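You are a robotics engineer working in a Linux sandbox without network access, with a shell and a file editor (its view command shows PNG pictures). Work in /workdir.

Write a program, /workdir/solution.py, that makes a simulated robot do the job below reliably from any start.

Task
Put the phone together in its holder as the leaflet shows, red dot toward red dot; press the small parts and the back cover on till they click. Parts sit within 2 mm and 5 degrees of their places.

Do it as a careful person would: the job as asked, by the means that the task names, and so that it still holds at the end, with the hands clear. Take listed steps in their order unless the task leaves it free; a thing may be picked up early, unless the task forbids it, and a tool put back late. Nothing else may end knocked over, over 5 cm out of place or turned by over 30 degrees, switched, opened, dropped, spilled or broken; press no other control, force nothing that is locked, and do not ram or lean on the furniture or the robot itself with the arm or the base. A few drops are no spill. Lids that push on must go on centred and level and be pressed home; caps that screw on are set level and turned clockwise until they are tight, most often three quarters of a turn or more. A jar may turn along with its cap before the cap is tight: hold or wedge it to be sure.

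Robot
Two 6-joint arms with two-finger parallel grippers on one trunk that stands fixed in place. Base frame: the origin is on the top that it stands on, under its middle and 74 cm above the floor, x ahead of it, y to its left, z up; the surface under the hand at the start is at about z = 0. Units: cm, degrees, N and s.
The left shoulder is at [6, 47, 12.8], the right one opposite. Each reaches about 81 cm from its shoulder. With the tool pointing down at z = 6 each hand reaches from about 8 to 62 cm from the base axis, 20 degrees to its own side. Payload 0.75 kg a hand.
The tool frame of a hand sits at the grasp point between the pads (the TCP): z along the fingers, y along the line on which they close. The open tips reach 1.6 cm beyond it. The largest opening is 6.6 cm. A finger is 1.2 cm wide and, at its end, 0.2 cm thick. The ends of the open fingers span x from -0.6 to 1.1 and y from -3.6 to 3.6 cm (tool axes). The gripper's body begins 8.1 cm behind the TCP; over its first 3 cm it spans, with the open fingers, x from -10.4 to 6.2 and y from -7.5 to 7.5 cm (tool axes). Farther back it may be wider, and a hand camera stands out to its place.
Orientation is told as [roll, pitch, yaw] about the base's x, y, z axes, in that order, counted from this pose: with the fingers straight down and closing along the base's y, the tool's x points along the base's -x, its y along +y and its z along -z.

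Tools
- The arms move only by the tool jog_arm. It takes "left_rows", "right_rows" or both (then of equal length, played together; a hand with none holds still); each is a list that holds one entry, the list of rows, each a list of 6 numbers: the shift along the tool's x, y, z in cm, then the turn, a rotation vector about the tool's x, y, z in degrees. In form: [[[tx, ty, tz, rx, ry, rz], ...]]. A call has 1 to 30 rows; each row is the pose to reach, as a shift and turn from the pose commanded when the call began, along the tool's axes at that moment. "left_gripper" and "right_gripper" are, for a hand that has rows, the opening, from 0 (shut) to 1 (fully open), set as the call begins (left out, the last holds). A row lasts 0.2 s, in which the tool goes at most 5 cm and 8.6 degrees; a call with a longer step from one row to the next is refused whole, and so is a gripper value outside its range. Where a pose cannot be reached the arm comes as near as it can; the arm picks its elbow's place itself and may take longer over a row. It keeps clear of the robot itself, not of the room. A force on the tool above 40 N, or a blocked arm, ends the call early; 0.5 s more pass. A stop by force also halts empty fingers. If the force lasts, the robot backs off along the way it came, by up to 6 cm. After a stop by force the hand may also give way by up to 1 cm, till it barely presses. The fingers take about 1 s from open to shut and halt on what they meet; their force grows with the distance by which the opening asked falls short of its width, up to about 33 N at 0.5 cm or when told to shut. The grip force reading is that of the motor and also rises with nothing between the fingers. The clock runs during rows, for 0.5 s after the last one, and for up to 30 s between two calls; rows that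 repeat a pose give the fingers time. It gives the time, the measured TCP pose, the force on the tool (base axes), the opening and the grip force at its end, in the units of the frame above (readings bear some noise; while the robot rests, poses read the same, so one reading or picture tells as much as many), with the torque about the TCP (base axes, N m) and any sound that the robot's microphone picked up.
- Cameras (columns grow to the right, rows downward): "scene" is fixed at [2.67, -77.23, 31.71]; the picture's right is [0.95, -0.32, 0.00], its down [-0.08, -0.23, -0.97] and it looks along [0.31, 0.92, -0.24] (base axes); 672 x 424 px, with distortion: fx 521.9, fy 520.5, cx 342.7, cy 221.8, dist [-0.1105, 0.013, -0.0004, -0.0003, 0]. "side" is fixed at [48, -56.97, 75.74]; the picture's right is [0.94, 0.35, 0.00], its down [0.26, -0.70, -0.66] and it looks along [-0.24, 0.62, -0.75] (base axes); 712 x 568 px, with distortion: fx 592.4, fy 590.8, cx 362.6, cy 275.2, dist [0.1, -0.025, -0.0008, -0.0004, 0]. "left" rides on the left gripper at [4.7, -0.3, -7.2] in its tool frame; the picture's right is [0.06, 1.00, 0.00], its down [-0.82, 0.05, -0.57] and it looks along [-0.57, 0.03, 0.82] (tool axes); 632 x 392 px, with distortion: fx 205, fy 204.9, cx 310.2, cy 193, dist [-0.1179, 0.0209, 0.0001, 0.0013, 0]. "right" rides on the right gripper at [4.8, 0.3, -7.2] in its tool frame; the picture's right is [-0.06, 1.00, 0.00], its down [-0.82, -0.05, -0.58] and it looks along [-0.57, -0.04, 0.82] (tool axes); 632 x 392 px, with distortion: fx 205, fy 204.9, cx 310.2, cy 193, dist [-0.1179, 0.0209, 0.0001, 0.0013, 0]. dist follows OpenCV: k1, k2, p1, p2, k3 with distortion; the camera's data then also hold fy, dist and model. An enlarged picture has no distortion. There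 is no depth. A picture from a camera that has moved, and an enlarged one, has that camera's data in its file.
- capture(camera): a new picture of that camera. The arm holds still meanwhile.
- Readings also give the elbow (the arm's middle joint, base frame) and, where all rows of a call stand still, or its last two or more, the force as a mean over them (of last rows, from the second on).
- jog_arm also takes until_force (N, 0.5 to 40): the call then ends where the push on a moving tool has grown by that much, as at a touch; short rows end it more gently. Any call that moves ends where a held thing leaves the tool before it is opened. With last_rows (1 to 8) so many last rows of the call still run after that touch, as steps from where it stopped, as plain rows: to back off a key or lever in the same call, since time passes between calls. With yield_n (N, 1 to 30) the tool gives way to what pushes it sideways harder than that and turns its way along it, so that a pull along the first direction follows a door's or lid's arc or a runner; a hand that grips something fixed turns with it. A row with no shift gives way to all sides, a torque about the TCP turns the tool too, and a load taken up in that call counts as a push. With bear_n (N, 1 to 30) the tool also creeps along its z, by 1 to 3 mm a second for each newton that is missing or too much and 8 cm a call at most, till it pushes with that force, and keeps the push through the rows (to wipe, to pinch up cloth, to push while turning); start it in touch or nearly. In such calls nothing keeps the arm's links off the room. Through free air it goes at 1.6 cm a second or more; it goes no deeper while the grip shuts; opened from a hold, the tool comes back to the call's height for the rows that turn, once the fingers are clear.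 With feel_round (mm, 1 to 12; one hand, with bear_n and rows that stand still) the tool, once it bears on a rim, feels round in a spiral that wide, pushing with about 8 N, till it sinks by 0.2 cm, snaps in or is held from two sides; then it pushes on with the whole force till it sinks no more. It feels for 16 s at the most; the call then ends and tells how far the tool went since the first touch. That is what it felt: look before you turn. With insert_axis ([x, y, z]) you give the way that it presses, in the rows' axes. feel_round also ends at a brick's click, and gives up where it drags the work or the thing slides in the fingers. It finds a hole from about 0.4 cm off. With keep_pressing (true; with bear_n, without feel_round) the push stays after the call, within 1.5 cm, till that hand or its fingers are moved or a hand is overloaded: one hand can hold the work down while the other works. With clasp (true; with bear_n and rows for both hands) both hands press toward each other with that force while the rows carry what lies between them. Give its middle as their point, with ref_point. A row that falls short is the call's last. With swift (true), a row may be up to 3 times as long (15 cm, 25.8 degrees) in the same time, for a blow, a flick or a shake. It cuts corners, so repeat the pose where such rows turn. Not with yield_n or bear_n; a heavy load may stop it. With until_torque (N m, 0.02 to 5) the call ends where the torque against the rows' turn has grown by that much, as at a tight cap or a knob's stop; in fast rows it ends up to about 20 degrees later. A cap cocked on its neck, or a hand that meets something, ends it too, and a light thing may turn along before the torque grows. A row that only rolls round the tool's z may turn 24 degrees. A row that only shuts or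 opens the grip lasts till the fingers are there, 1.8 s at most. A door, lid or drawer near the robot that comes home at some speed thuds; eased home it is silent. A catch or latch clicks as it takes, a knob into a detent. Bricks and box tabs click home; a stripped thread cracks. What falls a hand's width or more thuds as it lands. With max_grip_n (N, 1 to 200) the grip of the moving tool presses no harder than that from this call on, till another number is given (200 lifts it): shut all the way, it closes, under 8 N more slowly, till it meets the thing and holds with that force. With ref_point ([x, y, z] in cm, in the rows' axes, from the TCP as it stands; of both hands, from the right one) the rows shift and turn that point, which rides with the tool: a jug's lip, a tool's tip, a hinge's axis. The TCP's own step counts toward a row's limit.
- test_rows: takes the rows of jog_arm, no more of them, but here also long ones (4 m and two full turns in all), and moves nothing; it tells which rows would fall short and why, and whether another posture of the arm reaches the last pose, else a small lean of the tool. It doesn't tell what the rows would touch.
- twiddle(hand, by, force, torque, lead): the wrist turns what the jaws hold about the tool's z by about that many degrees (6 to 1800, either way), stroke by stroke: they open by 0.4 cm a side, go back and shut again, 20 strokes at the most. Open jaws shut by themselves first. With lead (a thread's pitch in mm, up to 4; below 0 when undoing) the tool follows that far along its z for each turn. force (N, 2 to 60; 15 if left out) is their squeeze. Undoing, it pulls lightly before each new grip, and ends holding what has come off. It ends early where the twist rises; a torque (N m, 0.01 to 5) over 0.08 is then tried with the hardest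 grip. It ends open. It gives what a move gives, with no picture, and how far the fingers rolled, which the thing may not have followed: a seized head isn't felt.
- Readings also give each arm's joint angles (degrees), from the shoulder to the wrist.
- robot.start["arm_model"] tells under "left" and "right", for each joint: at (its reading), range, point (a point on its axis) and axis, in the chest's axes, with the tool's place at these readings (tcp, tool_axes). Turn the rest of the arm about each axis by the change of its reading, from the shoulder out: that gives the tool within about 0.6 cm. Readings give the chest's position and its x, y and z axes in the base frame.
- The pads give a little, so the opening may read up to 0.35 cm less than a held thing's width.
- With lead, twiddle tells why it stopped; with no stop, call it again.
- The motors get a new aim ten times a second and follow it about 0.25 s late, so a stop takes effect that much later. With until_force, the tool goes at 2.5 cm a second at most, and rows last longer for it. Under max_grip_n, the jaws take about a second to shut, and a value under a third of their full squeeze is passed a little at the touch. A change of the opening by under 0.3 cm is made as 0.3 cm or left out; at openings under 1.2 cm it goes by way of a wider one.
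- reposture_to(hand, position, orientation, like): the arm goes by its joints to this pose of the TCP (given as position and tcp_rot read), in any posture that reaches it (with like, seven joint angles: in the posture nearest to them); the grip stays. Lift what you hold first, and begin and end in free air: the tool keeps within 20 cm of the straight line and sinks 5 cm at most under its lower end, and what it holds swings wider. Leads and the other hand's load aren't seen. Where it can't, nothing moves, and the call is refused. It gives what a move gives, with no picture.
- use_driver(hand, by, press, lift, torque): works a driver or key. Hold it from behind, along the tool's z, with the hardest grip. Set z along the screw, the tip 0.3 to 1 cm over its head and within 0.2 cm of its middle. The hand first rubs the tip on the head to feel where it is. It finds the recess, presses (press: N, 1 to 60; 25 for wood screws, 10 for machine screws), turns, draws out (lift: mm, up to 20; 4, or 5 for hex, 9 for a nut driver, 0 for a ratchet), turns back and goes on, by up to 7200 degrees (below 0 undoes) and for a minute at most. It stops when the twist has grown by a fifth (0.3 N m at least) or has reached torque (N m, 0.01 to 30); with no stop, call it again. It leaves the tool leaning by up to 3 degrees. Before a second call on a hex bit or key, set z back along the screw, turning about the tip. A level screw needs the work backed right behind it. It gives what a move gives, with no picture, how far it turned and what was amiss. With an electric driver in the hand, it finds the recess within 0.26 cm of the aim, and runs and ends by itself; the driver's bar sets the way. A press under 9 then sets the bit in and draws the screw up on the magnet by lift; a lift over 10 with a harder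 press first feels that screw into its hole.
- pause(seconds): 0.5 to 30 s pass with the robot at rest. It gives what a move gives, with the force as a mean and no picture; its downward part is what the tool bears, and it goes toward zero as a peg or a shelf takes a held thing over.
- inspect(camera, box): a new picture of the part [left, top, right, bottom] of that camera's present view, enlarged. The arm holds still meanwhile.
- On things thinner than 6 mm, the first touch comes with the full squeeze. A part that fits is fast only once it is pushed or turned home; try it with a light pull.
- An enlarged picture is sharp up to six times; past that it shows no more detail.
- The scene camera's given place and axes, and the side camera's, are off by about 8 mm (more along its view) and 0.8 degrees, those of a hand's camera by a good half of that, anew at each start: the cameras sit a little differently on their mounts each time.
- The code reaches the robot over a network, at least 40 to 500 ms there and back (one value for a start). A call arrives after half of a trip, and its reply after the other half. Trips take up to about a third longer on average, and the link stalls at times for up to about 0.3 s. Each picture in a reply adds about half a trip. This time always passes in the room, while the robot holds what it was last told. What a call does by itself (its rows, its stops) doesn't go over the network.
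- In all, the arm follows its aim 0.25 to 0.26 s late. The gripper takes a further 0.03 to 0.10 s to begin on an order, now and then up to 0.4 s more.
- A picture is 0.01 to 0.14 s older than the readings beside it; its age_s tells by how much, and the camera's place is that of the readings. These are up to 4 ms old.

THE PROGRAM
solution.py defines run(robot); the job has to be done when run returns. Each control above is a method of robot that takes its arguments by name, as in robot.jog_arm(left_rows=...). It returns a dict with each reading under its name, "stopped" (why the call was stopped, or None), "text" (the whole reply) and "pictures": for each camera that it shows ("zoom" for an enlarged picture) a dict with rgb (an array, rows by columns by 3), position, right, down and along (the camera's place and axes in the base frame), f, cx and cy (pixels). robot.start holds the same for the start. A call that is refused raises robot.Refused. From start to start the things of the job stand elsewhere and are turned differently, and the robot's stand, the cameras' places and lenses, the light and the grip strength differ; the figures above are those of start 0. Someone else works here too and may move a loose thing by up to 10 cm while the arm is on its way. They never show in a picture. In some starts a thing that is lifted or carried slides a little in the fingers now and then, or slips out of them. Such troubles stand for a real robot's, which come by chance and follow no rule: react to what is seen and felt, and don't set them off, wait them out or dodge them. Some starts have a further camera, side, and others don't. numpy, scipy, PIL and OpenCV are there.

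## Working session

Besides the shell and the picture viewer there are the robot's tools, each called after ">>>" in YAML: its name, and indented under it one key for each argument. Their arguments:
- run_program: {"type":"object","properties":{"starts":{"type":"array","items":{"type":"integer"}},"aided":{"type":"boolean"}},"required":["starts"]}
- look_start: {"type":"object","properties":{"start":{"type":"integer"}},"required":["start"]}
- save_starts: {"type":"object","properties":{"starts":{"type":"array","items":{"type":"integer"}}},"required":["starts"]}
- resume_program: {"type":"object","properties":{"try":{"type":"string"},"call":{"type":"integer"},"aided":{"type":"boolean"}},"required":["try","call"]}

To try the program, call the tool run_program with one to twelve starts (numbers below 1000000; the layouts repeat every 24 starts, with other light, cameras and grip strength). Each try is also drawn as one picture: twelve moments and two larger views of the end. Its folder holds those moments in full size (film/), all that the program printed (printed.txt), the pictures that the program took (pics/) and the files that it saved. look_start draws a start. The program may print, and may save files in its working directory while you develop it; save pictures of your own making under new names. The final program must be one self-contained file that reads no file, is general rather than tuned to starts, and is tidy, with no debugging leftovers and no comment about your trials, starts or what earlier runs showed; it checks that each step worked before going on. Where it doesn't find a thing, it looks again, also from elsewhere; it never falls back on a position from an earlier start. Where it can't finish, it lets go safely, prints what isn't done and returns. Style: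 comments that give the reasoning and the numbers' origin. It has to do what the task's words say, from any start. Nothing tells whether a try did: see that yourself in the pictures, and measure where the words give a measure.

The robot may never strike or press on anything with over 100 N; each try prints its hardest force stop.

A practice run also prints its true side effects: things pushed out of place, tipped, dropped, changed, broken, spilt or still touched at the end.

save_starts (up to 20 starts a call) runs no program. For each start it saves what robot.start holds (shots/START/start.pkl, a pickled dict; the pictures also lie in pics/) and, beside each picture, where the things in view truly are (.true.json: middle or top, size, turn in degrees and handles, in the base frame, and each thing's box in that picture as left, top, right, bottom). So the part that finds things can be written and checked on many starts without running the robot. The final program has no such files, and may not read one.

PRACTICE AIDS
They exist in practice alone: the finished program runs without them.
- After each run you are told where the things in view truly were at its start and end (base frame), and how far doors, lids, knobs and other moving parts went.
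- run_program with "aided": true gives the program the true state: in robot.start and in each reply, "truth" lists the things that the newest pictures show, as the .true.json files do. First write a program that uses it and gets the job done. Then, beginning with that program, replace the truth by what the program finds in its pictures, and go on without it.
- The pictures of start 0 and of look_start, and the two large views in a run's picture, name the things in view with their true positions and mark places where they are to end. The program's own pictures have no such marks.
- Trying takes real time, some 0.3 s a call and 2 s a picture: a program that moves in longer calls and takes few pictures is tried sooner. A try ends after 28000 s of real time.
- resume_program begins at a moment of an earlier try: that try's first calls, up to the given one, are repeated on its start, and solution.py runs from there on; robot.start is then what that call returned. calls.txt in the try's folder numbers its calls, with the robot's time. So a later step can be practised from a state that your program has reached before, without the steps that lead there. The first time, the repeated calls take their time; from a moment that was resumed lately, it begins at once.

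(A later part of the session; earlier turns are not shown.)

```bash
cd /workdir/dev; cat ../runs/050*/printed.txt | tail -5; grep -E "settle|checkpoint|REPLY|picked|placed|pressed|push" ../runs/050*/log.txt | sed -e 's/ F \[.*//' -e 's/calls.*z /z /' | cut -c1-130
```

```text
[20 29s] == checkpoint 20 pick frame
[32 45s]   settle True 1 z 2.68 miss [ 0.07 -0.04  0.03] [-0.1 -0.2 -0.3]
[46 74s]   settle True 13 z 2.38 miss [0.02 0.   0.  ] [-0.1 -0.   0.1]
[71 100s]   settle True 24 z 1.88 miss [ 0.09 -0.01  0.01] [ 0.2 -0.1 -0.1]
[82 111s]   settle True 10 z 1.88 miss [-0.05 -0.03  0.02] [ 0.   0.1 -0. ]
[86 115s] picked 0.9886363636363636
[86 115s] == checkpoint 86 place frame
[91 123s]   settle True 1 z 3.17 miss [-0.03 -0.08  0.07] [ 0.1  0.1 -0.1]
[103 142s]   settle True 11 z 2.82 miss [0.05 0.   0.06] [ 0.1 -0.1 -0.1]
[123 165s]   settle True 19 z 2.57 miss [-0.01 -0.01  0.03] [-0. -0. -0.]
[124 165s]   settle True 0 z 2.57 miss [-0.    0.01  0.04] [-0.1 -0.7 -0. ]
[146 191s]   settle True 20 z 3.01 miss [ 0.04 -0.07 -0.07] [ 0.  -0.2 -0. ]
[149 194s] placed 0.9658273381294964
[149 194s] == checkpoint 149 pick main board
[157 204s]   settle True 1 z 2.13 miss [ 0.07 -0.03  0.09] [ 0.1 -0.3 -0.3]
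[161 207s]   settle True 2 z 1.45 miss [ 0.08 -0.04 -0.01] [ 0.3 -0.1 -0.1]
[192 241s]   settle True 29 z 1.30 miss [-0.01  0.02  0.03] [ 0.   0.1 -0.1]
[197 246s] picked 0.6794871794871795
[197 246s] == checkpoint 197 place main board
[208 259s]   settle True 3 z 3.48 miss [-0.06 -0.03  0.05] [-0.1  0.1 -0.1]
[226 280s]   settle True 16 z 3.13 miss [-0.   -0.   -0.05] [ 0.  -0.   0.1]
[241 293s]   settle False 13 z 2.89 miss [-0.06  0.09  0.4 ] [-0.  -0.1  0.1]
[259 322s]   settle True 16 z 2.89 miss [ 0.01 -0.01  0.05] [-0.  0. -0.]
[266 328s] placed 0.75
[266 328s] == checkpoint 266 pick charging board
[278 346s]   settle True 4 z 2.36 miss [-0.01 -0.06  0.02] [ 0.   0.1 -0. ]
[281 348s]   settle True 1 z 1.64 miss [0.04 0.08 0.04] [-0.2 -0.2  0.3]
[289 360s]   settle True 6 z 1.49 miss [-0.06 -0.03  0.02] [-0.  -0.   0.1]
[294 365s] picked 0.5578635014836796
[294 365s] == checkpoint 294 place charging board
[304 377s]   settle True 2 z 3.72 miss [ 0.08 -0.01  0.08] [-0.1 -0.2 -0. ]
[329 432s]   settle False 23 z 3.38 miss [ 0.03 -0.08  0.09] [ 0.  -0.   0.1]
[340 441s]   settle True 9 z 3.15 miss [ 0.   -0.03  0.02] [-0.1  0.1  0.1]
[342 441s]   settle True 0 z 3.16 miss [-0.01 -0.01  0.02] [-0.2 -0.1  0.1]
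[349 448s] placed 0.7481751824817519
[349 448s] == checkpoint 349 pick large camera
[358 462s]   settle True 1 z 2.31 miss [ 0.08 -0.01  0.06] [ 0.2 -0.   0.2]
[363 466s]   settle True 3 z 1.69 miss [0.03 0.02 0.04] [-0.  -0.1 -0. ]
[385 508s]   settle True 20 z 1.54 miss [-0.05 -0.01  0.03] [-0.  -0.  -0.1]
[390 513s] picked 0.9848484848484849
[390 513s] == checkpoint 390 place large camera
[400 525s]   settle True 2 z 3.13 miss [-0.02 -0.06  0.07] [-0.3  0.1 -0. ]
[413 560s]   settle True 11 z 2.78 miss [-0.01  0.01  0.04] [ 0.   0.1 -0. ]
[436 594s]   settle False 21 z 2.54 miss [ 0.04 -0.1   0.09] [-0.2 -0.1 -0.1]
[439 596s]      push [30.6   5.12  2.66] [-0.3, 1.1, 5.4]
[440 597s]      push [30.6   5.15  2.57] [0.1, 1.6, 7.1]
[441 598s]      push [30.57  5.15  2.49] [-1.8, 2.2, 11.7]
[442 600s]      push [30.58  5.14  2.49] [-0.3, -0.4, 13.5]
[443 601s]      push [30.58  5.16  2.48] [1.2, -1.5, 19.5]
[444 602s]      push [30.58  5.14  2.47] [1.4, -1.2, 21.4]
[445 603s]      push [30.58  5.18  2.52] [-0.8, 1.4, 0.3]
[445 603s]    in hand push False
[454 610s] placed 0.9715909090909091
[454 610s] == checkpoint 454 press large camera
[459 619s]   settle True 2 z 3.35 miss [-0.07 -0.01 -0.06] [-0.   0.1  0.2]
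[491 696s]   settle False 32 z 2.80 miss [ 0.08 -0.15  0.06] [-0.3 -0.2  0. ]
[492 697s]      push [30.72  4.98  2.85] [-1.1, 1.1, 5.8]
[493 698s]      push [30.74  5.03  2.82] [-0.4, -0.9, 9.1]
[494 699s]      push [30.75  5.03  2.81] [0.2, -0.4, 11.2]
[495 700s]    REPLY jog_arm None ['heard: snap'] ['heard', 'pictures']
[495 700s]      push [30.73  4.99  2.75] [1.5, -1.1, 15.6]
[496 702s]      push [30.73  4.99  2.74] [1.8, -2.4, 18.1]
[497 703s]      push [30.72  4.99  2.73] [1.6, -0.1, 21.3]
[498 704s]      push [30.72  4.99  2.73] [-0.6, -0.5, 23.0]
[499 705s]      push [30.71  4.99  2.72] [-0.4, -0.5, 24.4]
[500 706s]      push [30.71  5.    2.72] [0.2, -0.5, 28.4]
[501 707s]      push [30.71  5.    2.71] [-0.9, 1.1, 30.3]
[502 708s]      push [30.75  4.99  2.9 ] [-2.3, 4.0, 0.2]
[506 712s] pressed False
[506 712s] == checkpoint 506 end
```

```bash
cd /workdir/dev; wc -l src/*.py; cat src/a_geom.py src/b_edges.py
```

```text
   55 src/a_geom.py
  195 src/b_edges.py
  333 src/c_arm.py
  151 src/d_models.py
   27 src/e_find.py
  239 src/f_job.py
 1000 total
import copy
from dataclasses import dataclass

import cv2
import numpy as np
from scipy.spatial.transform import Rotation

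inv = np.linalg.inv


# ---------------------------------------------------------------- poses (4 x 4, cm, degrees)

def pose(x=0.0, y=0.0, z=0.0, yaw=0.0):
    """A level pose."""
    return twist([x, y, z, 0, 0, yaw])


def twist(v):
    """The pose of a shift (cm) and a rotation vector (degrees)."""
    T = np.eye(4)
    T[:3, :3] = cv2.Rodrigues(np.radians(np.asarray(v[3:], float)))[0]
    T[:3, 3] = v[:3]
    return T


def untwist(T):
    return np.r_[T[:3, 3], Rotation.from_matrix(T[:3, :3]).as_rotvec(degrees=True)]


def frame_of(position, axes):
    """A pose from a place and three axes, which the readings give rounded."""
    T = np.eye(4)
    T[:3, :3] = Rotation.from_matrix(np.array(axes, float).T).as_matrix()
    T[:3, 3] = position
    return T


def apply(T, points):
    return np.asarray(points, float) @ T[:3, :3].T + T[:3, 3]


def yaw_of(T):
    return np.degrees(np.arctan2(T[1, 0], T[0, 0]))


def tilt_of(T):
    return np.degrees(np.arccos(min(1.0, abs(T[2, 2]))))


def wrap(angle, period=360):
    return (angle + period / 2) % period - period / 2


# A hand with its fingers straight down and closing along y.
DOWN = np.diag([-1.0, 1.0, -1.0, 1.0])


# ---------------------------------------------------------------- edge models

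# How the inside of an outline differs from its outside, as a direction in RGB. Only the sign along
# this direction is used, so the light's brightness and colour do not matter. ANY takes every step.
BLUE = np.array([-1.0, 0.0, 1.0]) / np.sqrt(2)
LIGHT = np.ones(3) / np.sqrt(3)
RED = np.array([2.0, -1.0, -1.0]) / np.sqrt(6)
GREEN = np.array([-1.0, 2.0, -1.0]) / np.sqrt(6)
WARM, DARK, ANY = -BLUE, -LIGHT, np.zeros(3)
GRAIN = 6.0  # grey levels: smaller steps are the camera's noise


def spread_over(length, step):
    count = int(np.ceil(length / step - 0.05))
    return (np.arange(count) + 0.5) / max(count, 1)


class Outline:
    """A rectangle with round corners (a circle where they meet), as points on its edge.

    z is one height, or two for an upright side: the height of the edge that shows on the sides
    that face the camera, and on the others. That is (foot, top) for a block, (top, foot) for a pit.
    """

    def __init__(self, x, y, length, width, radius, z, contrast, step=0.1, corners=True):
        a, b = length / 2 - radius, width / 2 - radius
        spots, normals = [], []
        for k, (cx, cy, run) in enumerate([(a, b, b), (-a, b, a), (-a, -b, b), (a, -b, a)]):
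            n = np.array([np.cos(k * np.pi / 2), np.sin(k * np.pi / 2)])
            for s in spread_over(2 * run, step):
                spots.append([cx, cy] + radius * n + 2 * run * s * np.array([n[1], -n[0]]))
                normals.append(n)
            for s in spread_over(radius * np.pi / 2 if corners else 0, step):
                n = np.array([np.cos((k + s) * np.pi / 2), np.sin((k + s) * np.pi / 2)])
                spots.append([cx, cy] + radius * n)
                normals.append(n)
        spots, count = np.array(spots) + [x, y], len(spots)
        self.near, self.far = (np.c_[spots, np.full(count, height)] for height in np.resize(z, 2))
        self.along = np.cross([0, 0, 1.0], np.c_[normals, np.zeros(count)])
        self.contrast = np.tile(contrast, (count, 1))


class Edge:
    """A straight edge that, seen from above, has the thing on its left."""

    def __init__(self, start, end, contrast, step=0.1):
        run = np.subtract(end, start)
        self.near = self.far = start + np.outer(spread_over(np.linalg.norm(run), step), run)
        self.along = np.tile(run / np.linalg.norm(run), (len(self.far), 1))
        self.contrast = np.tile(contrast, (len(self.far), 1))


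class Shape:
    """A rigid thing: its outlines, and boxes (x, y, length, width, foot, top) that hide others."""

    def __init__(self, outlines, boxes=()):
        self.near, self.far, self.along, self.contrast = (
            np.vstack([getattr(outline, name) for outline in outlines])
            for name in ("near", "far", "along", "contrast"))
        self.outward = np.cross(self.along, [0, 0, 1.0])
        self.boxes = [(np.array([x - a / 2, y - b / 2, z0]), np.array([x + a / 2, y + b / 2, z1]))
                      for x, y, a, b, z0, z1 in boxes]

    def hides(self, eye, points, margin):
        """Which points lie behind a box, seen from eye; all in this shape's own frame."""
        hidden = np.zeros(len(points), bool)
        ray = eye - points
        ray[np.abs(ray) < 1e-9] = 1e-9
        grow = np.array([margin, margin, 0.0]) - 0.015  # a box does not hide its own edges
        for low, high in self.boxes:
            t0, t1 = (low - grow - points) / ray, (high + grow - points) / ray
            enter, leave = np.minimum(t0, t1).max(1), np.maximum(t0, t1).min(1)
            hidden |= (enter < leave) & (leave > 0) & (enter < 1)
        return hidden


# ---------------------------------------------------------------- pictures

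class View:
    """An enlarged picture, which has no distortion, and the pose that its camera is taken to have."""

    def __init__(self, picture, camera):
        self.rgb = np.asarray(picture["rgb"])[..., :3].astype(np.float32)
        self.f, self.centre = picture["f"], np.array([picture["cx"], picture["cy"]])
        self.pose = camera
        self.size = np.array(self.rgb.shape[1::-1])
        self.masked = np.zeros(self.rgb.shape[:2], np.uint8)

    def without(self, bodies):
        """This view with the outlines of these (shape, pose) pairs masked."""
        view, cover = copy.copy(self), np.zeros_like(self.masked)
        for shape, T in bodies:
            pixels = self.project(apply(T, np.vstack([shape.near, shape.far, shape.far * [1, 1, 0]])))
            cv2.fillConvexPoly(cover, cv2.convexHull(np.clip(pixels, -9999, 9999).astype(np.int32)), 1)
        view.masked = self.masked | cv2.dilate(cover, np.ones((7, 7), np.uint8))
        return view

    def local(self, points):
        return (points - self.pose[:3, 3]) @ self.pose[:3, :3]

    def project(self, points):
        local = self.local(points)
        return self.centre + self.f * local[..., :2] / np.maximum(local[..., 2:], 0.1)

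    def colours(self, pixels):
        pixels = pixels.astype(np.float32)
        return cv2.remap(self.rgb, pixels[..., 0], pixels[..., 1], cv2.INTER_LINEAR,
                         borderMode=cv2.BORDER_REPLICATE)

    def free(self, pixels):
        """Which pixels lie in the picture and not on the fingers."""
        inside = ((pixels > 3) & (pixels < self.size - 4)).all(-1)
        u, v = np.moveaxis(np.where(inside[..., None], pixels, 0).round().astype(int), -1, 0)
        return inside & (self.masked[v, u] == 0)

    def edges(self, bodies, others=()):
        """The visible edge points of (shape, pose) pairs: place, direction and contrast."""
        found, eye = [], self.pose[:3, 3]
        blockers = [(shape, T, inv(T)) for shape, T in [*bodies, *others] if shape.boxes]
        for shape, T in bodies:
            facing = ((apply(inv(T), eye) - shape.far) * shape.outward).sum(1) > 0
            points = apply(T, np.where(facing[:, None], shape.near, shape.far))
            keep = self.free(self.project(points))
            for other, U, back in blockers:
                margin = 0 if other is shape and U is T else 0.04
                keep[keep] = ~other.hides(apply(back, eye), apply(back, points[keep]), margin)
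            found.append((points[keep], shape.along[keep] @ T[:3, :3].T, shape.contrast[keep]))
        return [np.vstack(column) for column in zip(*found)]

    def across(self, points, along):
        """The pixels of edge points and their outward normals in the picture."""
        pixels = self.project(points)
        step = self.project(points + 0.01 * along) - pixels
        step /= np.linalg.norm(step, axis=1, keepdims=True) + 1e-12
        return pixels, np.c_[-step[:, 1], step[:, 0]]

    def steps(self, pixels, normals, contrast, reach):
        """Where within reach (pixels) along each normal the colour steps most, and how strongly."""
        if not len(pixels):
            return np.zeros(0), np.zeros(0)
        offsets = np.arange(-reach - 2.5, reach + 2.6, 0.5)
        line = pixels[:, None] + offsets[:, None] * normals[:, None]
        side = np.c_[normals[:, 1], -normals[:, 0]][:, None]
        profile = sum(self.colours(line + s * side) for s in (-1.2, 0, 1.2)) / 3
        fall = (profile[:, :-4] + profile[:, 1:-3] - profile[:, 3:-1] - profile[:, 4:]) / 2
        strength = np.where(contrast.any(1)[:, None], np.einsum("nkc,nc->nk", fall, contrast),
                            np.linalg.norm(fall, axis=2))
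        offsets, middle = offsets[3:-3], strength[:, 1:-1]
        peak = (middle >= strength[:, :-2]) & (middle > strength[:, 2:]) & self.free(line[:, 3:-3])
        worth = np.where(peak, np.sqrt(np.maximum(middle, 0)), 0)
        best = (worth * np.exp(-0.5 * (offsets / reach) ** 2)).argmax(1)
        row = np.arange(len(best))
        left, mid, right = (strength[row, best + i] for i in range(3))
        fine = 0.25 * (left - right) / np.minimum(left - 2 * mid + right, -1e-6)
        return offsets[best] + np.clip(fine, -0.5, 0.5), worth[row, best] ** 2

    def match(self, bodies, others, pivot, reach):
        """For each visible edge point: how far the picture's edge lies off it (pixels), that
        edge's strength, and the pixels that the point moves per cm and degree about pivot."""
        points, along, contrast = self.edges(bodies, others)
        pixels, normals = self.across(points, along)
        local = self.local(points)
        pull = np.c_[normals, -(normals * local[:, :2]).sum(1) / local[:, 2]] * self.f / local[:, 2:]
        pull = pull @ self.pose[:3, :3].T
        turn = np.radians(np.cross(points - pivot[:3, 3], pull))
        slopes = np.c_[pull @ pivot[:3, :3], turn @ pivot[:3, :3]]
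        return (*self.steps(pixels, normals, contrast, reach), slopes)


def fit(views, bodies, pivot, doubt, reaches, others=()):
    """Moves the bodies as one onto the edges in the views; others only hide them.

    doubt says how far the given poses may be off (3 in cm, 3 in degrees, in the frame pivot), and
    reaches holds the search widths in pixels, coarse to fine. Returns the move and the share of
    the visible edge points that were then found within a pixel.
    """
    move, prior = np.eye(4), np.diag(1 / np.square(doubt))
    for reach in reaches:
        moved = [(shape, move @ T) for shape, T in bodies]
        matches = [view.match(moved, others, move @ pivot, reach) for view in views]
        offset, strength, J = (np.concatenate(column) for column in zip(*matches))
        if len(offset) < 12:
            return np.eye(4), 0.0
        so_far = untwist(inv(pivot) @ move @ pivot)
        # Neighbouring points share their errors, so each counts for less than its own scatter.
        trust = np.clip((strength - GRAIN) / (3 * GRAIN), 0, 1) / max(0.7, reach / 4) ** 2
        change = np.zeros(6)
        for width in np.geomspace(1.5 * reach, max(1.0, reach / 3), 5):
            weight = trust * np.maximum(0, 1 - ((offset - J @ change) / width) ** 2) ** 2
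            change = np.linalg.solve(J.T @ (weight[:, None] * J) + prior,
                                     J.T @ (weight * offset) - prior @ so_far)
        move = move @ pivot @ twist(change) @ inv(pivot)
    return move, np.mean((np.abs(offset - J @ change) < 1.0) & (strength > GRAIN))
```

```bash
cd /workdir/dev; cat src/c_arm.py
```

```text
# ---------------------------------------------------------------- the arms

# The hand frame sits midway between the fingertips' ends, z up and y along the closing line. The
# tips reach 1.6 cm beyond the TCP and span the tool's x from -0.6 to 1.1 cm.
TIPS = DOWN @ pose(x=-0.25, z=-1.6)
FULL_OPENING = 6.6
# From shoulder to wrist the straight arm measures 60.6 cm. Fine work keeps the elbow bent by 35
# degrees, plain moves by 25.
EASY_STRETCH, FULL_STRETCH = 57.8, 59.2
STIFFNESS = np.array([4.4, 4.4, 4.4, 1.5, 1.5, 1.5])  # N m a degree, measured by pressing on the table


def finger(side, opening, length):
    """The silhouette of a fingertip as the hand camera sees it, in the hand frame.

    It runs down the outer edge on the camera's side, round the 1.0 x 0.16 cm end and up the far
    inner edge. The slopes were measured in pictures at several openings.
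    """
    corners = np.array([[-0.5 - 0.201 * length, 0.157 + 0.456 * length, length],
                        [-0.5, 0.157, 0], [-0.5, 0, 0], [0.5, 0, 0],
                        [0.5 + 0.346 * length, 0.096 * length, length]])
    return (corners + [0, opening / 2 - 0.009, 0]) * [1, side, 1]


def fingers(opening):
    edges = []
    for side in (1, -1):
        corners = finger(side, opening, 2.0)[::side]
        edges += [Edge(a, b, DARK, 0.08) for a, b in zip(corners, corners[1:])]
    return Shape(edges)


class Chain:
    """An arm's six joints, from the model that the robot gives."""

    JOINTS = [0, 1, 3, 4, 5, 6]  # the third of the seven is fixed

    def __init__(self, model, chest):
        self.at = np.array(model["at"])[self.JOINTS]
        self.points = apply(chest, model["point"])[self.JOINTS]
        axes = np.array(model["axis"])[self.JOINTS] @ chest[:3, :3].T
        self.axes = axes / np.linalg.norm(axes, axis=1, keepdims=True)
        self.hand = chest @ frame_of(model["tcp"], model["tool_axes"]) @ TIPS
        self.shoulder, self.wrist = self.points[1], apply(inv(self.hand), self.points[4])

    def forward(self, joints):
        """The hand's pose, and how it shifts (cm) and turns (degrees) per degree of each joint."""
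        T, axes, points = np.eye(4), [], []
        for axis, point, angle in zip(self.axes, self.points, joints - self.at):
            axes.append(T[:3, :3] @ axis)
            points.append(apply(T, point))
            T = T @ pose(*point) @ twist([0, 0, 0, *axis * angle]) @ pose(*-point)
        T = T @ self.hand
        return T, np.c_[np.radians(np.cross(axes, T[:3, 3] - points)), axes].T

    def solve(self, goal, joints):
        for _ in range(30):
            T, slopes = self.forward(joints)
            miss = np.r_[goal[:3, 3] - T[:3, 3], untwist(goal @ inv(T))[3:]]
            step = np.linalg.lstsq(slopes, miss, rcond=1e-4)[0]
            joints = joints + step * min(1, 20 / (np.abs(step).max() + 1e-9))
            if np.abs(miss).max() < 1e-4:
                break
        return joints


class Link:
    """The robot's controls; it keeps the newest readings and all that the microphone heard."""

    def __init__(self, robot):
        self.robot, self.reading, self.clicks = robot, robot.start, 0

    def call(self, control, **arguments):
        reply = getattr(self.robot, control)(**arguments)
        if "left_position" in reply:
            self.reading = reply
        self.clicks += "click" in reply["text"]
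        return reply


class Arm:
    """An arm with its hand camera. Goals are true poses of the hand frame in the world.

    The readings come from the motors and are off by millimetres and degrees. Each look at known
    things measures that error (shift and turn), which then holds near that pose.
    """

    def __init__(self, link, side):
        start = link.robot.start
        self.link, self.side, self.sign = link, side, 1 if side == "left" else -1
        model = start["arm_model"][side]
        self.chain = Chain(model, pose(*np.subtract(self.reading("position"), model["tcp"])))
        self.lens = start["pictures"][side]
        camera = frame_of(self.lens["position"], [self.lens[k] for k in ("right", "down", "along")])
        self.mount = inv(self.read) @ camera
        self.shift, self.turn, self.errors = np.zeros(3), np.eye(4), {}
        self.command, self.toggle = self.read, 1

    # ---- readings

    def reading(self, name):
        return self.link.reading[f"{self.side}_{name}"]

    @property
    def read(self):
        T = pose(*self.reading("position"))
        T[:3, :3] = Rotation.from_euler("xyz", self.reading("tcp_rot"), degrees=True).as_matrix()
        return T @ DOWN @ TIPS

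    @property
    def pose(self):
        return self.to_true(self.read)

    @property
    def joints(self):
        """The joint angles, refined by the pose, which is given with more digits."""
        joints, read = np.array(self.reading("joint angles"))[Chain.JOINTS], self.read
        T, slopes = self.chain.forward(joints)
        miss = np.r_[read[:3, 3] - T[:3, 3], untwist(read @ inv(T))[3:]]
        # The readings scatter by 0.03 degrees for a joint, 0.01 cm and 0.05 degrees for the pose.
        noise = np.diag(np.square([0.01] * 3 + [0.05] * 3)) / 0.03 ** 2
        return joints + slopes.T @ np.linalg.solve(slopes @ slopes.T + noise, miss)

    def to_true(self, read):
        return pose(*read[:3, 3] + self.shift) @ self.turn @ pose(*-read[:3, 3]) @ read

    def to_read(self, true):
        return pose(*true[:3, 3] - self.shift) @ inv(self.turn) @ pose(*-true[:3, 3]) @ true

    def correct(self, views, move, site):
        """Takes in that a site appears moved by move in these views, and so the hand by its inverse."""
        read, true = self.read, inv(move) @ self.pose
        self.shift = true[:3, 3] - read[:3, 3]
        self.turn = frame_of([0, 0, 0], read[:3, :3] @ true[:3, :3].T)
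        self.errors.setdefault(site.name, []).append((true, self.shift, self.turn))
        for view in views:
            view.pose = inv(move) @ view.pose

    def recall(self, site, goal):
        """Takes up the error that was measured nearest to goal; a degree of lean counts as 2 mm."""
        def distance(sample):
            return np.linalg.norm(sample[0][:3, 3] - goal[:3, 3]) + 11 * np.linalg.norm(sample[0][:3, 2] - goal[:3, 2])

        if site.name in self.errors:
            _, self.shift, self.turn = min(self.errors[site.name][::-1], key=distance)

    # ---- pictures

    def picture(self, points=None):
        """A picture enlarged to hold these points of the world, or the whole one."""
        height, width = self.lens["rgb"].shape[:2]
        box = [0, 0, width, height]
        if points is not None:
            local = apply(inv(self.pose @ self.mount), points)
            flat = local[:, :2] / np.maximum(local[:, 2:], 0.5 * np.hypot(*local[:, :2].T)[:, None])
            k1, k2 = self.lens["dist"][:2]
            r2 = (flat ** 2).sum(1, keepdims=True)
            pixels = flat * (1 + k1 * r2 + k2 * r2 ** 2) * self.lens["f"]
            pixels += [self.lens["cx"], self.lens["cy"]]
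            # Below the fingertips, at two thirds of the height, the camera sees only the room.
            pixels = np.clip(pixels, 0, [width, 0.66 * height])
            low, high = pixels.min(0), pixels.max(0)
            half = np.clip(max((high - low) / [width, height]), 1 / 6, 1) * np.array([width, height]) / 2
            middle = np.clip((low + high) / 2, half, [width, height] - half)
            box = [int(round(v)) for v in (*middle - half, *middle + half)]
        reply = self.link.call("inspect", camera=self.side, box=box)
        view = View(reply["pictures"]["zoom"], self.pose @ self.mount)
        for side in (1, -1):
            # From 1.2 cm above its tip, a finger and the gripper fill the picture out to its side.
            corners = np.vstack([finger(side, self.reading("opening"), 1.2)[:-1],
                                 finger(side, self.reading("opening"), 8.0)[-1]])
            corners = np.vstack([corners, corners[[-1, 0]] + [0, 40 * side, 0]])
            outline = view.project(apply(self.pose, corners)).round().astype(np.int32)
            cv2.fillPoly(view.masked, [outline], 1)
        view.masked = cv2.dilate(view.masked, np.ones((7, 7), np.uint8))
        return view

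    def calibrate(self):
        """Finds the camera's true place on the hand from the fingertips in its pictures."""
        for opening, reaches in ((None, (30, 20, 12, 6, 3)), (FULL_OPENING, (12, 6, 3, 2, 2))):
            self.grip(FULL_OPENING)
            tips = [finger(side, FULL_OPENING, 1.0) for side in (1, -1)]
            view = self.picture(apply(self.pose, np.vstack(tips)) if opening else None)
            view.masked[:] = 0
            view.pose = self.mount
            # The mount is off by up to 1 cm along the camera's view, 0.5 cm across and 0.5 degrees.
            move, share = fit([view], [(fingers(self.reading("opening")), np.eye(4))], self.mount,
                              [0.5, 0.5, 1.0, 0.4, 0.4, 0.4], reaches)
            self.mount = inv(move) @ self.mount
        return share > 0.8

    # ---- moves

    def play(self, commands, opening=None, **options):
        """Sends poses of the hand, as the readings count them, as rows."""
        back = inv(self.command @ inv(TIPS))
        options[f"{self.side}_rows"] = [[untwist(back @ T @ inv(TIPS)).tolist() for T in commands]]
        if opening is not None:
            options[f"{self.side}_gripper"] = float(np.clip(opening / FULL_OPENING, 0, 1))
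        self.command = commands[-1]
        return self.link.call("jog_arm", **options)["stopped"]

    def grip(self, opening, **options):
        return self.play([self.command] * 3, opening, **options)

    def aim(self, command):
        """Sends a pose outright. Unlike rows, which count from the last command, it cannot drift."""
        tcp = command @ inv(TIPS) @ DOWN
        self.command = command
        return self.link.call("reposture_to", hand=self.side, position=tcp[:3, 3].tolist(),
                              orientation=Rotation.from_matrix(tcp[:3, :3]).as_euler("xyz", True).tolist(),
                              like=self.reading("joint angles"))["stopped"]

    def wound(self, T):
        """The wrist's turn for a pose: its yaw, counted from the direction of the arm."""
        outward = T[:2, 3] - self.chain.shoulder[:2]
        return wrap(yaw_of(T) - np.degrees(np.arctan2(outward[1], outward[0])))

    def stretch(self, goal):
        return np.linalg.norm(apply(self.to_read(goal), self.chain.wrist) - self.chain.shoulder)

    def lean_for(self, goal, axis, stretch):
        """The least turn about an axis of the hand frame that brings goal within reach."""
        for angle in np.arange(0, 45, 0.5):
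            for lean in (twist([0, 0, 0, *np.multiply(axis, sign * angle)]) for sign in (1, -1)):
                if self.stretch(goal @ lean) < stretch:
                    return lean
        raise Trouble(f"the {self.side} arm cannot reach {goal[:3, 3].round()}")

    def glide(self, command, step, opening=None):
        """Takes the command along a straight line, step cm and 7 degrees a row at most."""
        start = self.command
        # The wrist cannot turn through 180 degrees, so the hand takes the way that avoids it.
        winding = self.wound(command) - self.wound(start)
        turn = winding + wrap(yaw_of(command) - yaw_of(start) - winding)
        run = command[:3, 3] - start[:3, 3]
        lean = untwist(inv(pose(yaw=turn) @ start) @ command)[3:]
        count = int(np.ceil(max(np.linalg.norm(run) / step, (abs(turn) + np.linalg.norm(lean)) / 7, 1)))
        rows = [pose(*start[:3, 3] + s * run, s * turn) @ pose(*-start[:3, 3]) @ start
                @ twist([0, 0, 0, *s * lean]) for s in np.arange(1, count + 1) / count]
        # A row's turn is a rotation vector from the call's start, so a call turns under 180 degrees.
        for first in range(0, count, 24):
            stopped = self.play(rows[first:first + 24] + rows[-1:] * 2 * (first + 24 >= count), opening)
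            if stopped:
                raise Trouble(f"the {self.side} arm was stopped: {stopped}")

    def lead(self, joints, change):
        """The command under which the joints, from where they are, go on by change (degrees).

        The command has to carry the arm's weight and then to overcome most of the friction; inside
        the friction a joint still creeps by about 4 % of its lead each second. The values were
        measured in free air. The shoulder's grow with the reach, which is its lift per degree.
        """
        lift = self.chain.forward(joints + change)[1][2, 1]
        sag = np.array([0, 1.3 * lift, -0.47, 0, -0.05, 0])
        rub = np.array([0.26, 0.2 - 0.4 * lift, 0.25, 0.05, 0.05, 0.15])
        return joints + change + sag + rub * np.tanh(change / 0.06)

    def travel(self, goal, step=3.0, opening=None):
        """A plain move, good to a few millimetres; the hand leans where it must to get there."""
        sideways = np.cross([0, 0, 1], goal[:3, 3] - self.chain.shoulder) @ goal[:3, :3]
        goal = goal @ self.lean_for(goal, sideways / np.linalg.norm(sideways), FULL_STRETCH)
        joints = self.joints
        guess = joints + np.eye(6)[5] * (self.wound(self.to_read(goal)) - self.wound(self.read))
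        change = self.chain.solve(self.to_read(goal), guess) - joints
        self.glide(self.chain.forward(self.lead(joints, change))[0], step, opening)

    def miss(self, goal):
        """The shift and turn that the fingertips lack to goal, in the base's axes."""
        target, read = self.to_read(goal), self.read
        return np.r_[target[:3, 3] - read[:3, 3], untwist(target @ inv(read))[3:]]

    def step(self, goal, gently):
        """A short move toward goal; gently, the big joints only creep and so stop at a touch.

        Every new command lands the loose wrist anew, with a scatter of about 0.6 mm at the tips,
        but one within 1.3 mm of the last is ignored. The shoulder has friction to spare, so its
        command takes turns being 1.1 mm high and low, which it does not follow.
        """
        joints = self.joints
        change = self.chain.solve(self.to_read(goal), joints) - joints
        if gently:
            change[:3] = np.clip(change[:3], -0.05, 0.05)
        self.toggle = -self.toggle
        aim = self.lead(joints, change)
        aim[1] += 0.11 * self.toggle / self.chain.forward(joints)[1][2, 1]
        return self.aim(self.chain.forward(aim)[0])

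    def settle(self, goal, across, up, turn=1.0, lane=None):
        """Brings the fingertips to goal within across (level) and up (cm) and turn (yaw, degrees).

        It steps till the wrist happens to land well. With a lane (cm) it goes gently: within that
        of the line to goal it keeps the command and lets the shoulder creep on. Returns whether it
        got there; it gives up where something under the hand stops it.
        """
        left, best, idle = np.inf, np.inf, 0
        for _ in range(120):
            miss = self.miss(goal)
            level, fall = np.hypot(*miss[:2]), abs(miss[2])
            if abs(miss[5]) < turn and level < across and fall < up:
                return True
            idle = (idle + 1) * (miss[2] < -up and fall > best - 0.02)
            best = min(best, fall) if idle else fall
            if idle > 12:
                break
            if lane and abs(miss[5]) < turn and level < lane and up < fall < left - 0.012:
                self.link.call("pause", seconds=float(np.clip(40 * fall, 1.5, 3)))
                left = fall
            else:
                self.step(goal, bool(lane))
                left = np.inf
        return False

    def push(self, forces):
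        """Bears straight down with each force in turn (N) till something clicks, then lets off.

        A command that simply lay lower would push sideways half as hard, since the wrist is softer
        than the shoulder. So each joint gets the lead that its own share of the load calls for.
        """
        joints, clicks = self.joints, self.link.clicks
        share = -np.degrees(self.chain.forward(joints)[1][2]) / 100 / STIFFNESS
        for force in forces:
            stopped = self.play([self.chain.forward(self.lead(joints, force * share))[0]] * 2)
            if stopped or self.link.clicks > clicks:
                break
        self.play([self.chain.forward(self.lead(joints, s * force * share))[0] for s in (0.6, 0.3, 0)])
        return self.link.clicks > clicks


class Trouble(Exception):
    """A step did not work out."""
```

```bash
cd /workdir/dev; cat src/d_models.py src/e_find.py
```

```text
# ---------------------------------------------------------------- the things

# All measures (cm) come from fitting these outlines to hand camera pictures from all sides. A
# part's x points to the red dot once it is in the phone, and its z = 0 is the face it rests on.
SIGNS = (1, -1)
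PAD, PEDESTAL = 2.0, 1.4  # heights over the table: the holder's pad, the parts on their boards
FLOOR, WALL = 0.2, 0.78  # heights in the frame
PCB, FENCE = 0.065, 0.12  # a circuit board's thickness, and its sockets' height over it


def circle(x, y, diameter, z, contrast, step=0.1):
    return Outline(x, y, diameter, diameter, diameter / 2, z, contrast, step)


def block(length, width, height, *marks):
    """A small box with marks on its top. Its sides mirror what is round it, so they are left out."""
    return Shape([Outline(0, 0, length, width, 0, height, ANY, min(0.2, width / 12)), *marks],
                 [(0, 0, length, width, 0, height)])


def socket(x, y, length, width, contrast):
    return [Outline(x, y, length + 0.16, width + 0.16, 0.12, (PCB, PCB + FENCE), contrast, 0.12, False),
            Outline(x, y, length, width, 0.05, (PCB + 0.11, PCB), -contrast, 0.12, False)]


def board(length, width):
    return Shape([Outline(0, 0, length, width, 0.85, (0.19, 0.4), BLUE, 0.4)])


STOPS = ([(i * 4.79, j * 3.53, 1.8, 0.615) for i in SIGNS for j in SIGNS]
         + [(i * 7.325, 0, 0.615, 3.6) for i in SIGNS])
HOLDER = Shape([Outline(0, 0, 15.32, 7.73, 0.1, (0.87, PAD), BLUE, 0.25, False),
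                Outline(0, 0, 19.11, 10.33, 0.6, (0, 0.79), BLUE, 0.4, False),
                circle(8.626, 0, 1.28, 0.87, RED, 0.15),
                *[circle(i * 8.677, j * 4.285, 0.32, 1.0, DARK, 0.1) for i in SIGNS for j in SIGNS],
                *[Outline(x, y, a, b, 0, 2.337, ANY, 0.15, False) for x, y, a, b in STOPS],
                *[Outline(x, y, a - 0.4, b - 0.4, 0, 2.543, LIGHT, 0.15, False) for x, y, a, b in STOPS]],
               [(0, 0, 15.3, 7.7, 0.87, PAD), *[(x, y, a - 0.1, b - 0.1, PAD, 2.337) for x, y, a, b in STOPS]])

SHAPES = {
    "frame": Shape([Outline(0, 0, 14.03, 6.41, 0.95, (0.1, WALL), ANY, 0.2),
                    Outline(0, 0, 13.58, 5.955, 0.735, (WALL, FLOOR), LIGHT, 0.2),
                    Outline(-1.105, 0, 5.0, 4.2, 0, 0.213, DARK, 0.2),
                    circle(4.606, 0, 1.29, 0.213, RED, 0.15),
                    *[Outline(x, 0, 0.2, 5.6, 0, (FLOOR, 0.54), DARK, 0.2, False) for x in (-4.512, 2.3)]],
                   [(0, 0, 13.4, 5.8, 0, FLOOR), *[(0, i * 3.09, 12.4, 0.22, 0, WALL) for i in SIGNS],
                    *[(i * 6.9, 0, 0.22, 4.8, 0, WALL) for i in SIGNS],
                    *[(x, 0, 0.16, 5.9, 0, 0.5) for x in (-4.512, 2.3)]]),
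    "main board": Shape([Outline(0, 0, 4.29, 5.855, 0.7, (0.02, PCB), ANY, 0.15, False),
                         Outline(-0.945, -1.655, 1.3, 1.3, 0, 0.234, DARK),
                         Outline(0.354, -1.356, 0.9, 0.9, 0, 0.234, DARK),
                         Outline(-0.349, -1.597, 3.01, 2.0, 0, (PCB, 0.125), RED, 0.15),
                         Outline(-1.63, 0.296, 0.607, 1.01, 0, 0.135, WARM),
                         *socket(-0.987, 1.85, 1.673, 1.673, RED), *socket(0.914, 1.85, 1.372, 1.372, RED)],
                        [(0, 0, 4.29, 5.855, 0, PCB)]),
    "charging board": Shape([Outline(0, 0, 2.07, 5.866, 0.65, (0.02, PCB), ANY, 0.12, False),
                             Outline(0.545, 0.295, 0.607, 1.01, 0, 0.13, WARM),
                             Outline(-0.66, 0, 0.696, 0.886, 0.1, 0.27, WARM, 0.1, False),
                             *socket(0.07, 1.603, 1.665, 1.07, WARM), *socket(0.07, -1.435, 1.665, 1.572, DARK)],
                            [(0, 0, 2.07, 5.866, 0, PCB)]),
    "large camera": block(1.61, 1.61, 0.313, circle(0, 0, 1.206, (0.313, 0.412), DARK)),
    "small camera": block(1.31, 1.31, 0.313, circle(0, 0, 0.981, (0.313, 0.412), DARK)),
    "shield": block(3.2, 2.2, 0.093, *[circle(0.46 * (i - 2.5), 0.6 * j, 0.13, 0.093, DARK, 0.12)
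                                       for i in range(6) for j in (-1, 0, 1)]),
    "vibration motor": block(1.61, 1.01, 0.3, Outline(0, 0, 1.01, 0.606, 0.164, 0.3, -RED)),
    "loudspeaker": block(1.61, 1.51, 0.33, Outline(0, 0, 1.156, 1.057, 0.22, 0.33, LIGHT)),
    "battery": block(6.53, 5.874, 0.361, Outline(2.96, 0, 0.61, 5.874, 0, 0.361, WARM, 0.2),
                     Outline(1.654, 2.3, 1.5, 1.2, 0.42, 0.361, GREEN)),
    "connector strip": Shape([Outline(0, 0, 7.51, 1.01, 0, 0.025, WARM, 0.15),
                              *[Outline(i * 4.06, 0, 0.614, 1.01, 0, 0.038, ANY) for i in SIGNS]],
                             [(0, 0, 8.73, 1.01, -0.02, 0.025)]),
    "back cover": Shape([Outline(0, 0, 14.0, 6.385, 0.935, 0.075, ANY, 0.2),
                         circle(3.606, 1.85, 1.607, 0.22, LIGHT), circle(3.606, 1.85, 1.13, 0.22, DARK),
                         circle(5.507, 1.85, 1.306, 0.22, LIGHT), circle(5.507, 1.85, 0.917, 0.22, DARK)],
                        [(0, 0, 14.0, 4.8, 0, 0.075), (0, 0, 12.4, 6.385, 0, 0.075),
                         (0, 0, 13.5, 5.9, 0, 0.075)]),
}

BOARDS = {"left": (21, 20), "right": (27, 20)}


@dataclass
class Step:
    """What there is to know about one part."""

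    name: str
    board: str  # the board it lies on, and so the arm that fetches it
    slot: tuple  # its place on that board
    seat: str  # what it goes into
    place: tuple  # its place in that
    width: float  # across the fingers
    grip: tuple  # where the fingertips take it: x, y, z, yaw in its own frame
    ledge: float  # how high over its seat the fingertips must stay when they let go
    presses: tuple = ()  # where it is pressed till it clicks: x, y, z in its own frame


# The leaflet's order.
STEPS = [
    Step("frame", "left", (0.045, -5.2), "holder", (0, 0, PAD), 6.41, (0, 0, 0.48, 0), 0.55),
    Step("main board", "left", (-6.585, 4.8), "frame", (4.593, 0, FLOOR), 5.855, (-0.3, 0, -0.1, 0), 0.62),
    Step("charging board", "right", (-10.82, 4.6), "frame", (-5.7, 0, FLOOR), 5.866, (0.3, 0, -0.1, 0), 0.62),
    Step("large camera", "left", (1.03, 4.79), "main board", (-0.987, 1.85, PCB), 1.61, (0, 0, 0.14, 90),
         0.2, ((0, 0, 0.41),)),
    Step("small camera", "left", (6.63, 4.79), "main board", (0.914, 1.85, PCB), 1.31, (0, 0, 0.14, 0),
         0.2, ((0, 0, 0.41),)),
    Step("shield", "right", (5.2, 7.0), "main board", (-0.349, -1.597, 0.235), 3.2, (0, 0, -0.04, 90),
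         0.0, ((0, 0, 0.09),)),
    Step("vibration motor", "right", (-5.4, 7.0), "charging board", (0.07, 1.603, PCB), 1.01, (0, 0, 0.14, 0),
         0.2, ((0, 0, 0.3),)),
    Step("loudspeaker", "right", (-5.4, 2.2), "charging board", (0.07, -1.435, PCB), 1.51, (0, 0, 0.15, 0),
         0.2, ((0, 0, 0.33),)),
    Step("battery", "right", (8.607, -5.615), "frame", (-1.106, 0, FLOOR), 5.874, (0, 0, 0.17, 0), 0.62),
    Step("connector strip", "right", (5.2, 2.2), "frame", (-1.093, 0.295, 0.58), 1.01, (0, 0, -0.12, 0),
         0.03, ((4.06, 0, 0.04), (-4.06, 0, 0.04))),
    Step("back cover", "right", (-5.2, -5.62), "frame", (0, 0, WALL), 6.39, (0, 0, -0.09, 0),
         0.04, ((0, 0, 0.075),)),
]


class Thing:
    """A thing and where it is, counted from its base: another thing, an arm or the table (None)."""

    def __init__(self, name, shape, base=None, local=None):
        self.name, self.shape, self.base, self.local = name, shape, base, local

    @property
    def pose(self):
        return self.local if self.base is None else self.base.pose @ self.local

    @property
    def site(self):
        """The board, holder or arm that carries it in the end, or the thing itself."""
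        if self.base is None:
            return self
        return self.base.site if isinstance(self.base, Thing) else self.base

    @property
    def body(self):
        return self.shape, self.pose

    def put(self, base, world_pose):
        self.base, self.local = base, world_pose if base is None else inv(base.pose) @ world_pose

    def corners(self, margin):
        return rectangle(self.pose, *np.abs(self.shape.far[:, :2]).max(0) + margin)


def rectangle(T, half_length, half_width):
    return apply(T, [[i * half_length, j * half_width, 0] for i in SIGNS for j in SIGNS])


def likeliest_place(view, length, width, z, side):
    """Where a blue rectangle of this size lies at height z, as (score, level pose), or roughly so.

    The picture is laid flat on a grid; the score is the share of a band inside the rectangle's
    edge that is blue and of a band outside it that is not. side keeps to one half of the table.
    """
    cell = 0.5
    xs, ys = np.arange(-5, 65, cell), np.arange(-60, 60, cell)
    grid = np.stack([*np.meshgrid(xs, ys, indexing="ij"), np.full((len(xs), len(ys)), z)], -1)
    pixels = view.project(grid)
    colour = view.colours(pixels)
    blue = (colour[..., 2] - colour[..., 0]) > 0.15 * colour.sum(-1) + 2
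    flat = (np.where(blue, 1, -1) * view.free(pixels)).astype(np.float32)
    u, v = np.meshgrid(*[np.arange(-40, 41) * cell] * 2, indexing="ij")
    best = (-1, None)
    for yaw in range(-180, 0, 4):
        c, s = np.cos(np.radians(yaw)), np.sin(np.radians(yaw))
        out = np.maximum(np.abs(c * u + s * v) - length / 2, np.abs(c * v - s * u) - width / 2)
        bands = np.float32((out > -2) & (out < 0)) - np.float32((out > 0) & (out < 1.5))
        score = cv2.filter2D(flat, -1, bands, borderType=cv2.BORDER_CONSTANT) / np.abs(bands).sum()
        score[:, side * ys < 0] = -1
        i, j = np.unravel_index(score.argmax(), score.shape)
        if score[i, j] > best[0]:
            best = score[i, j], pose(xs[i], ys[j], 0, yaw)
    return best
```

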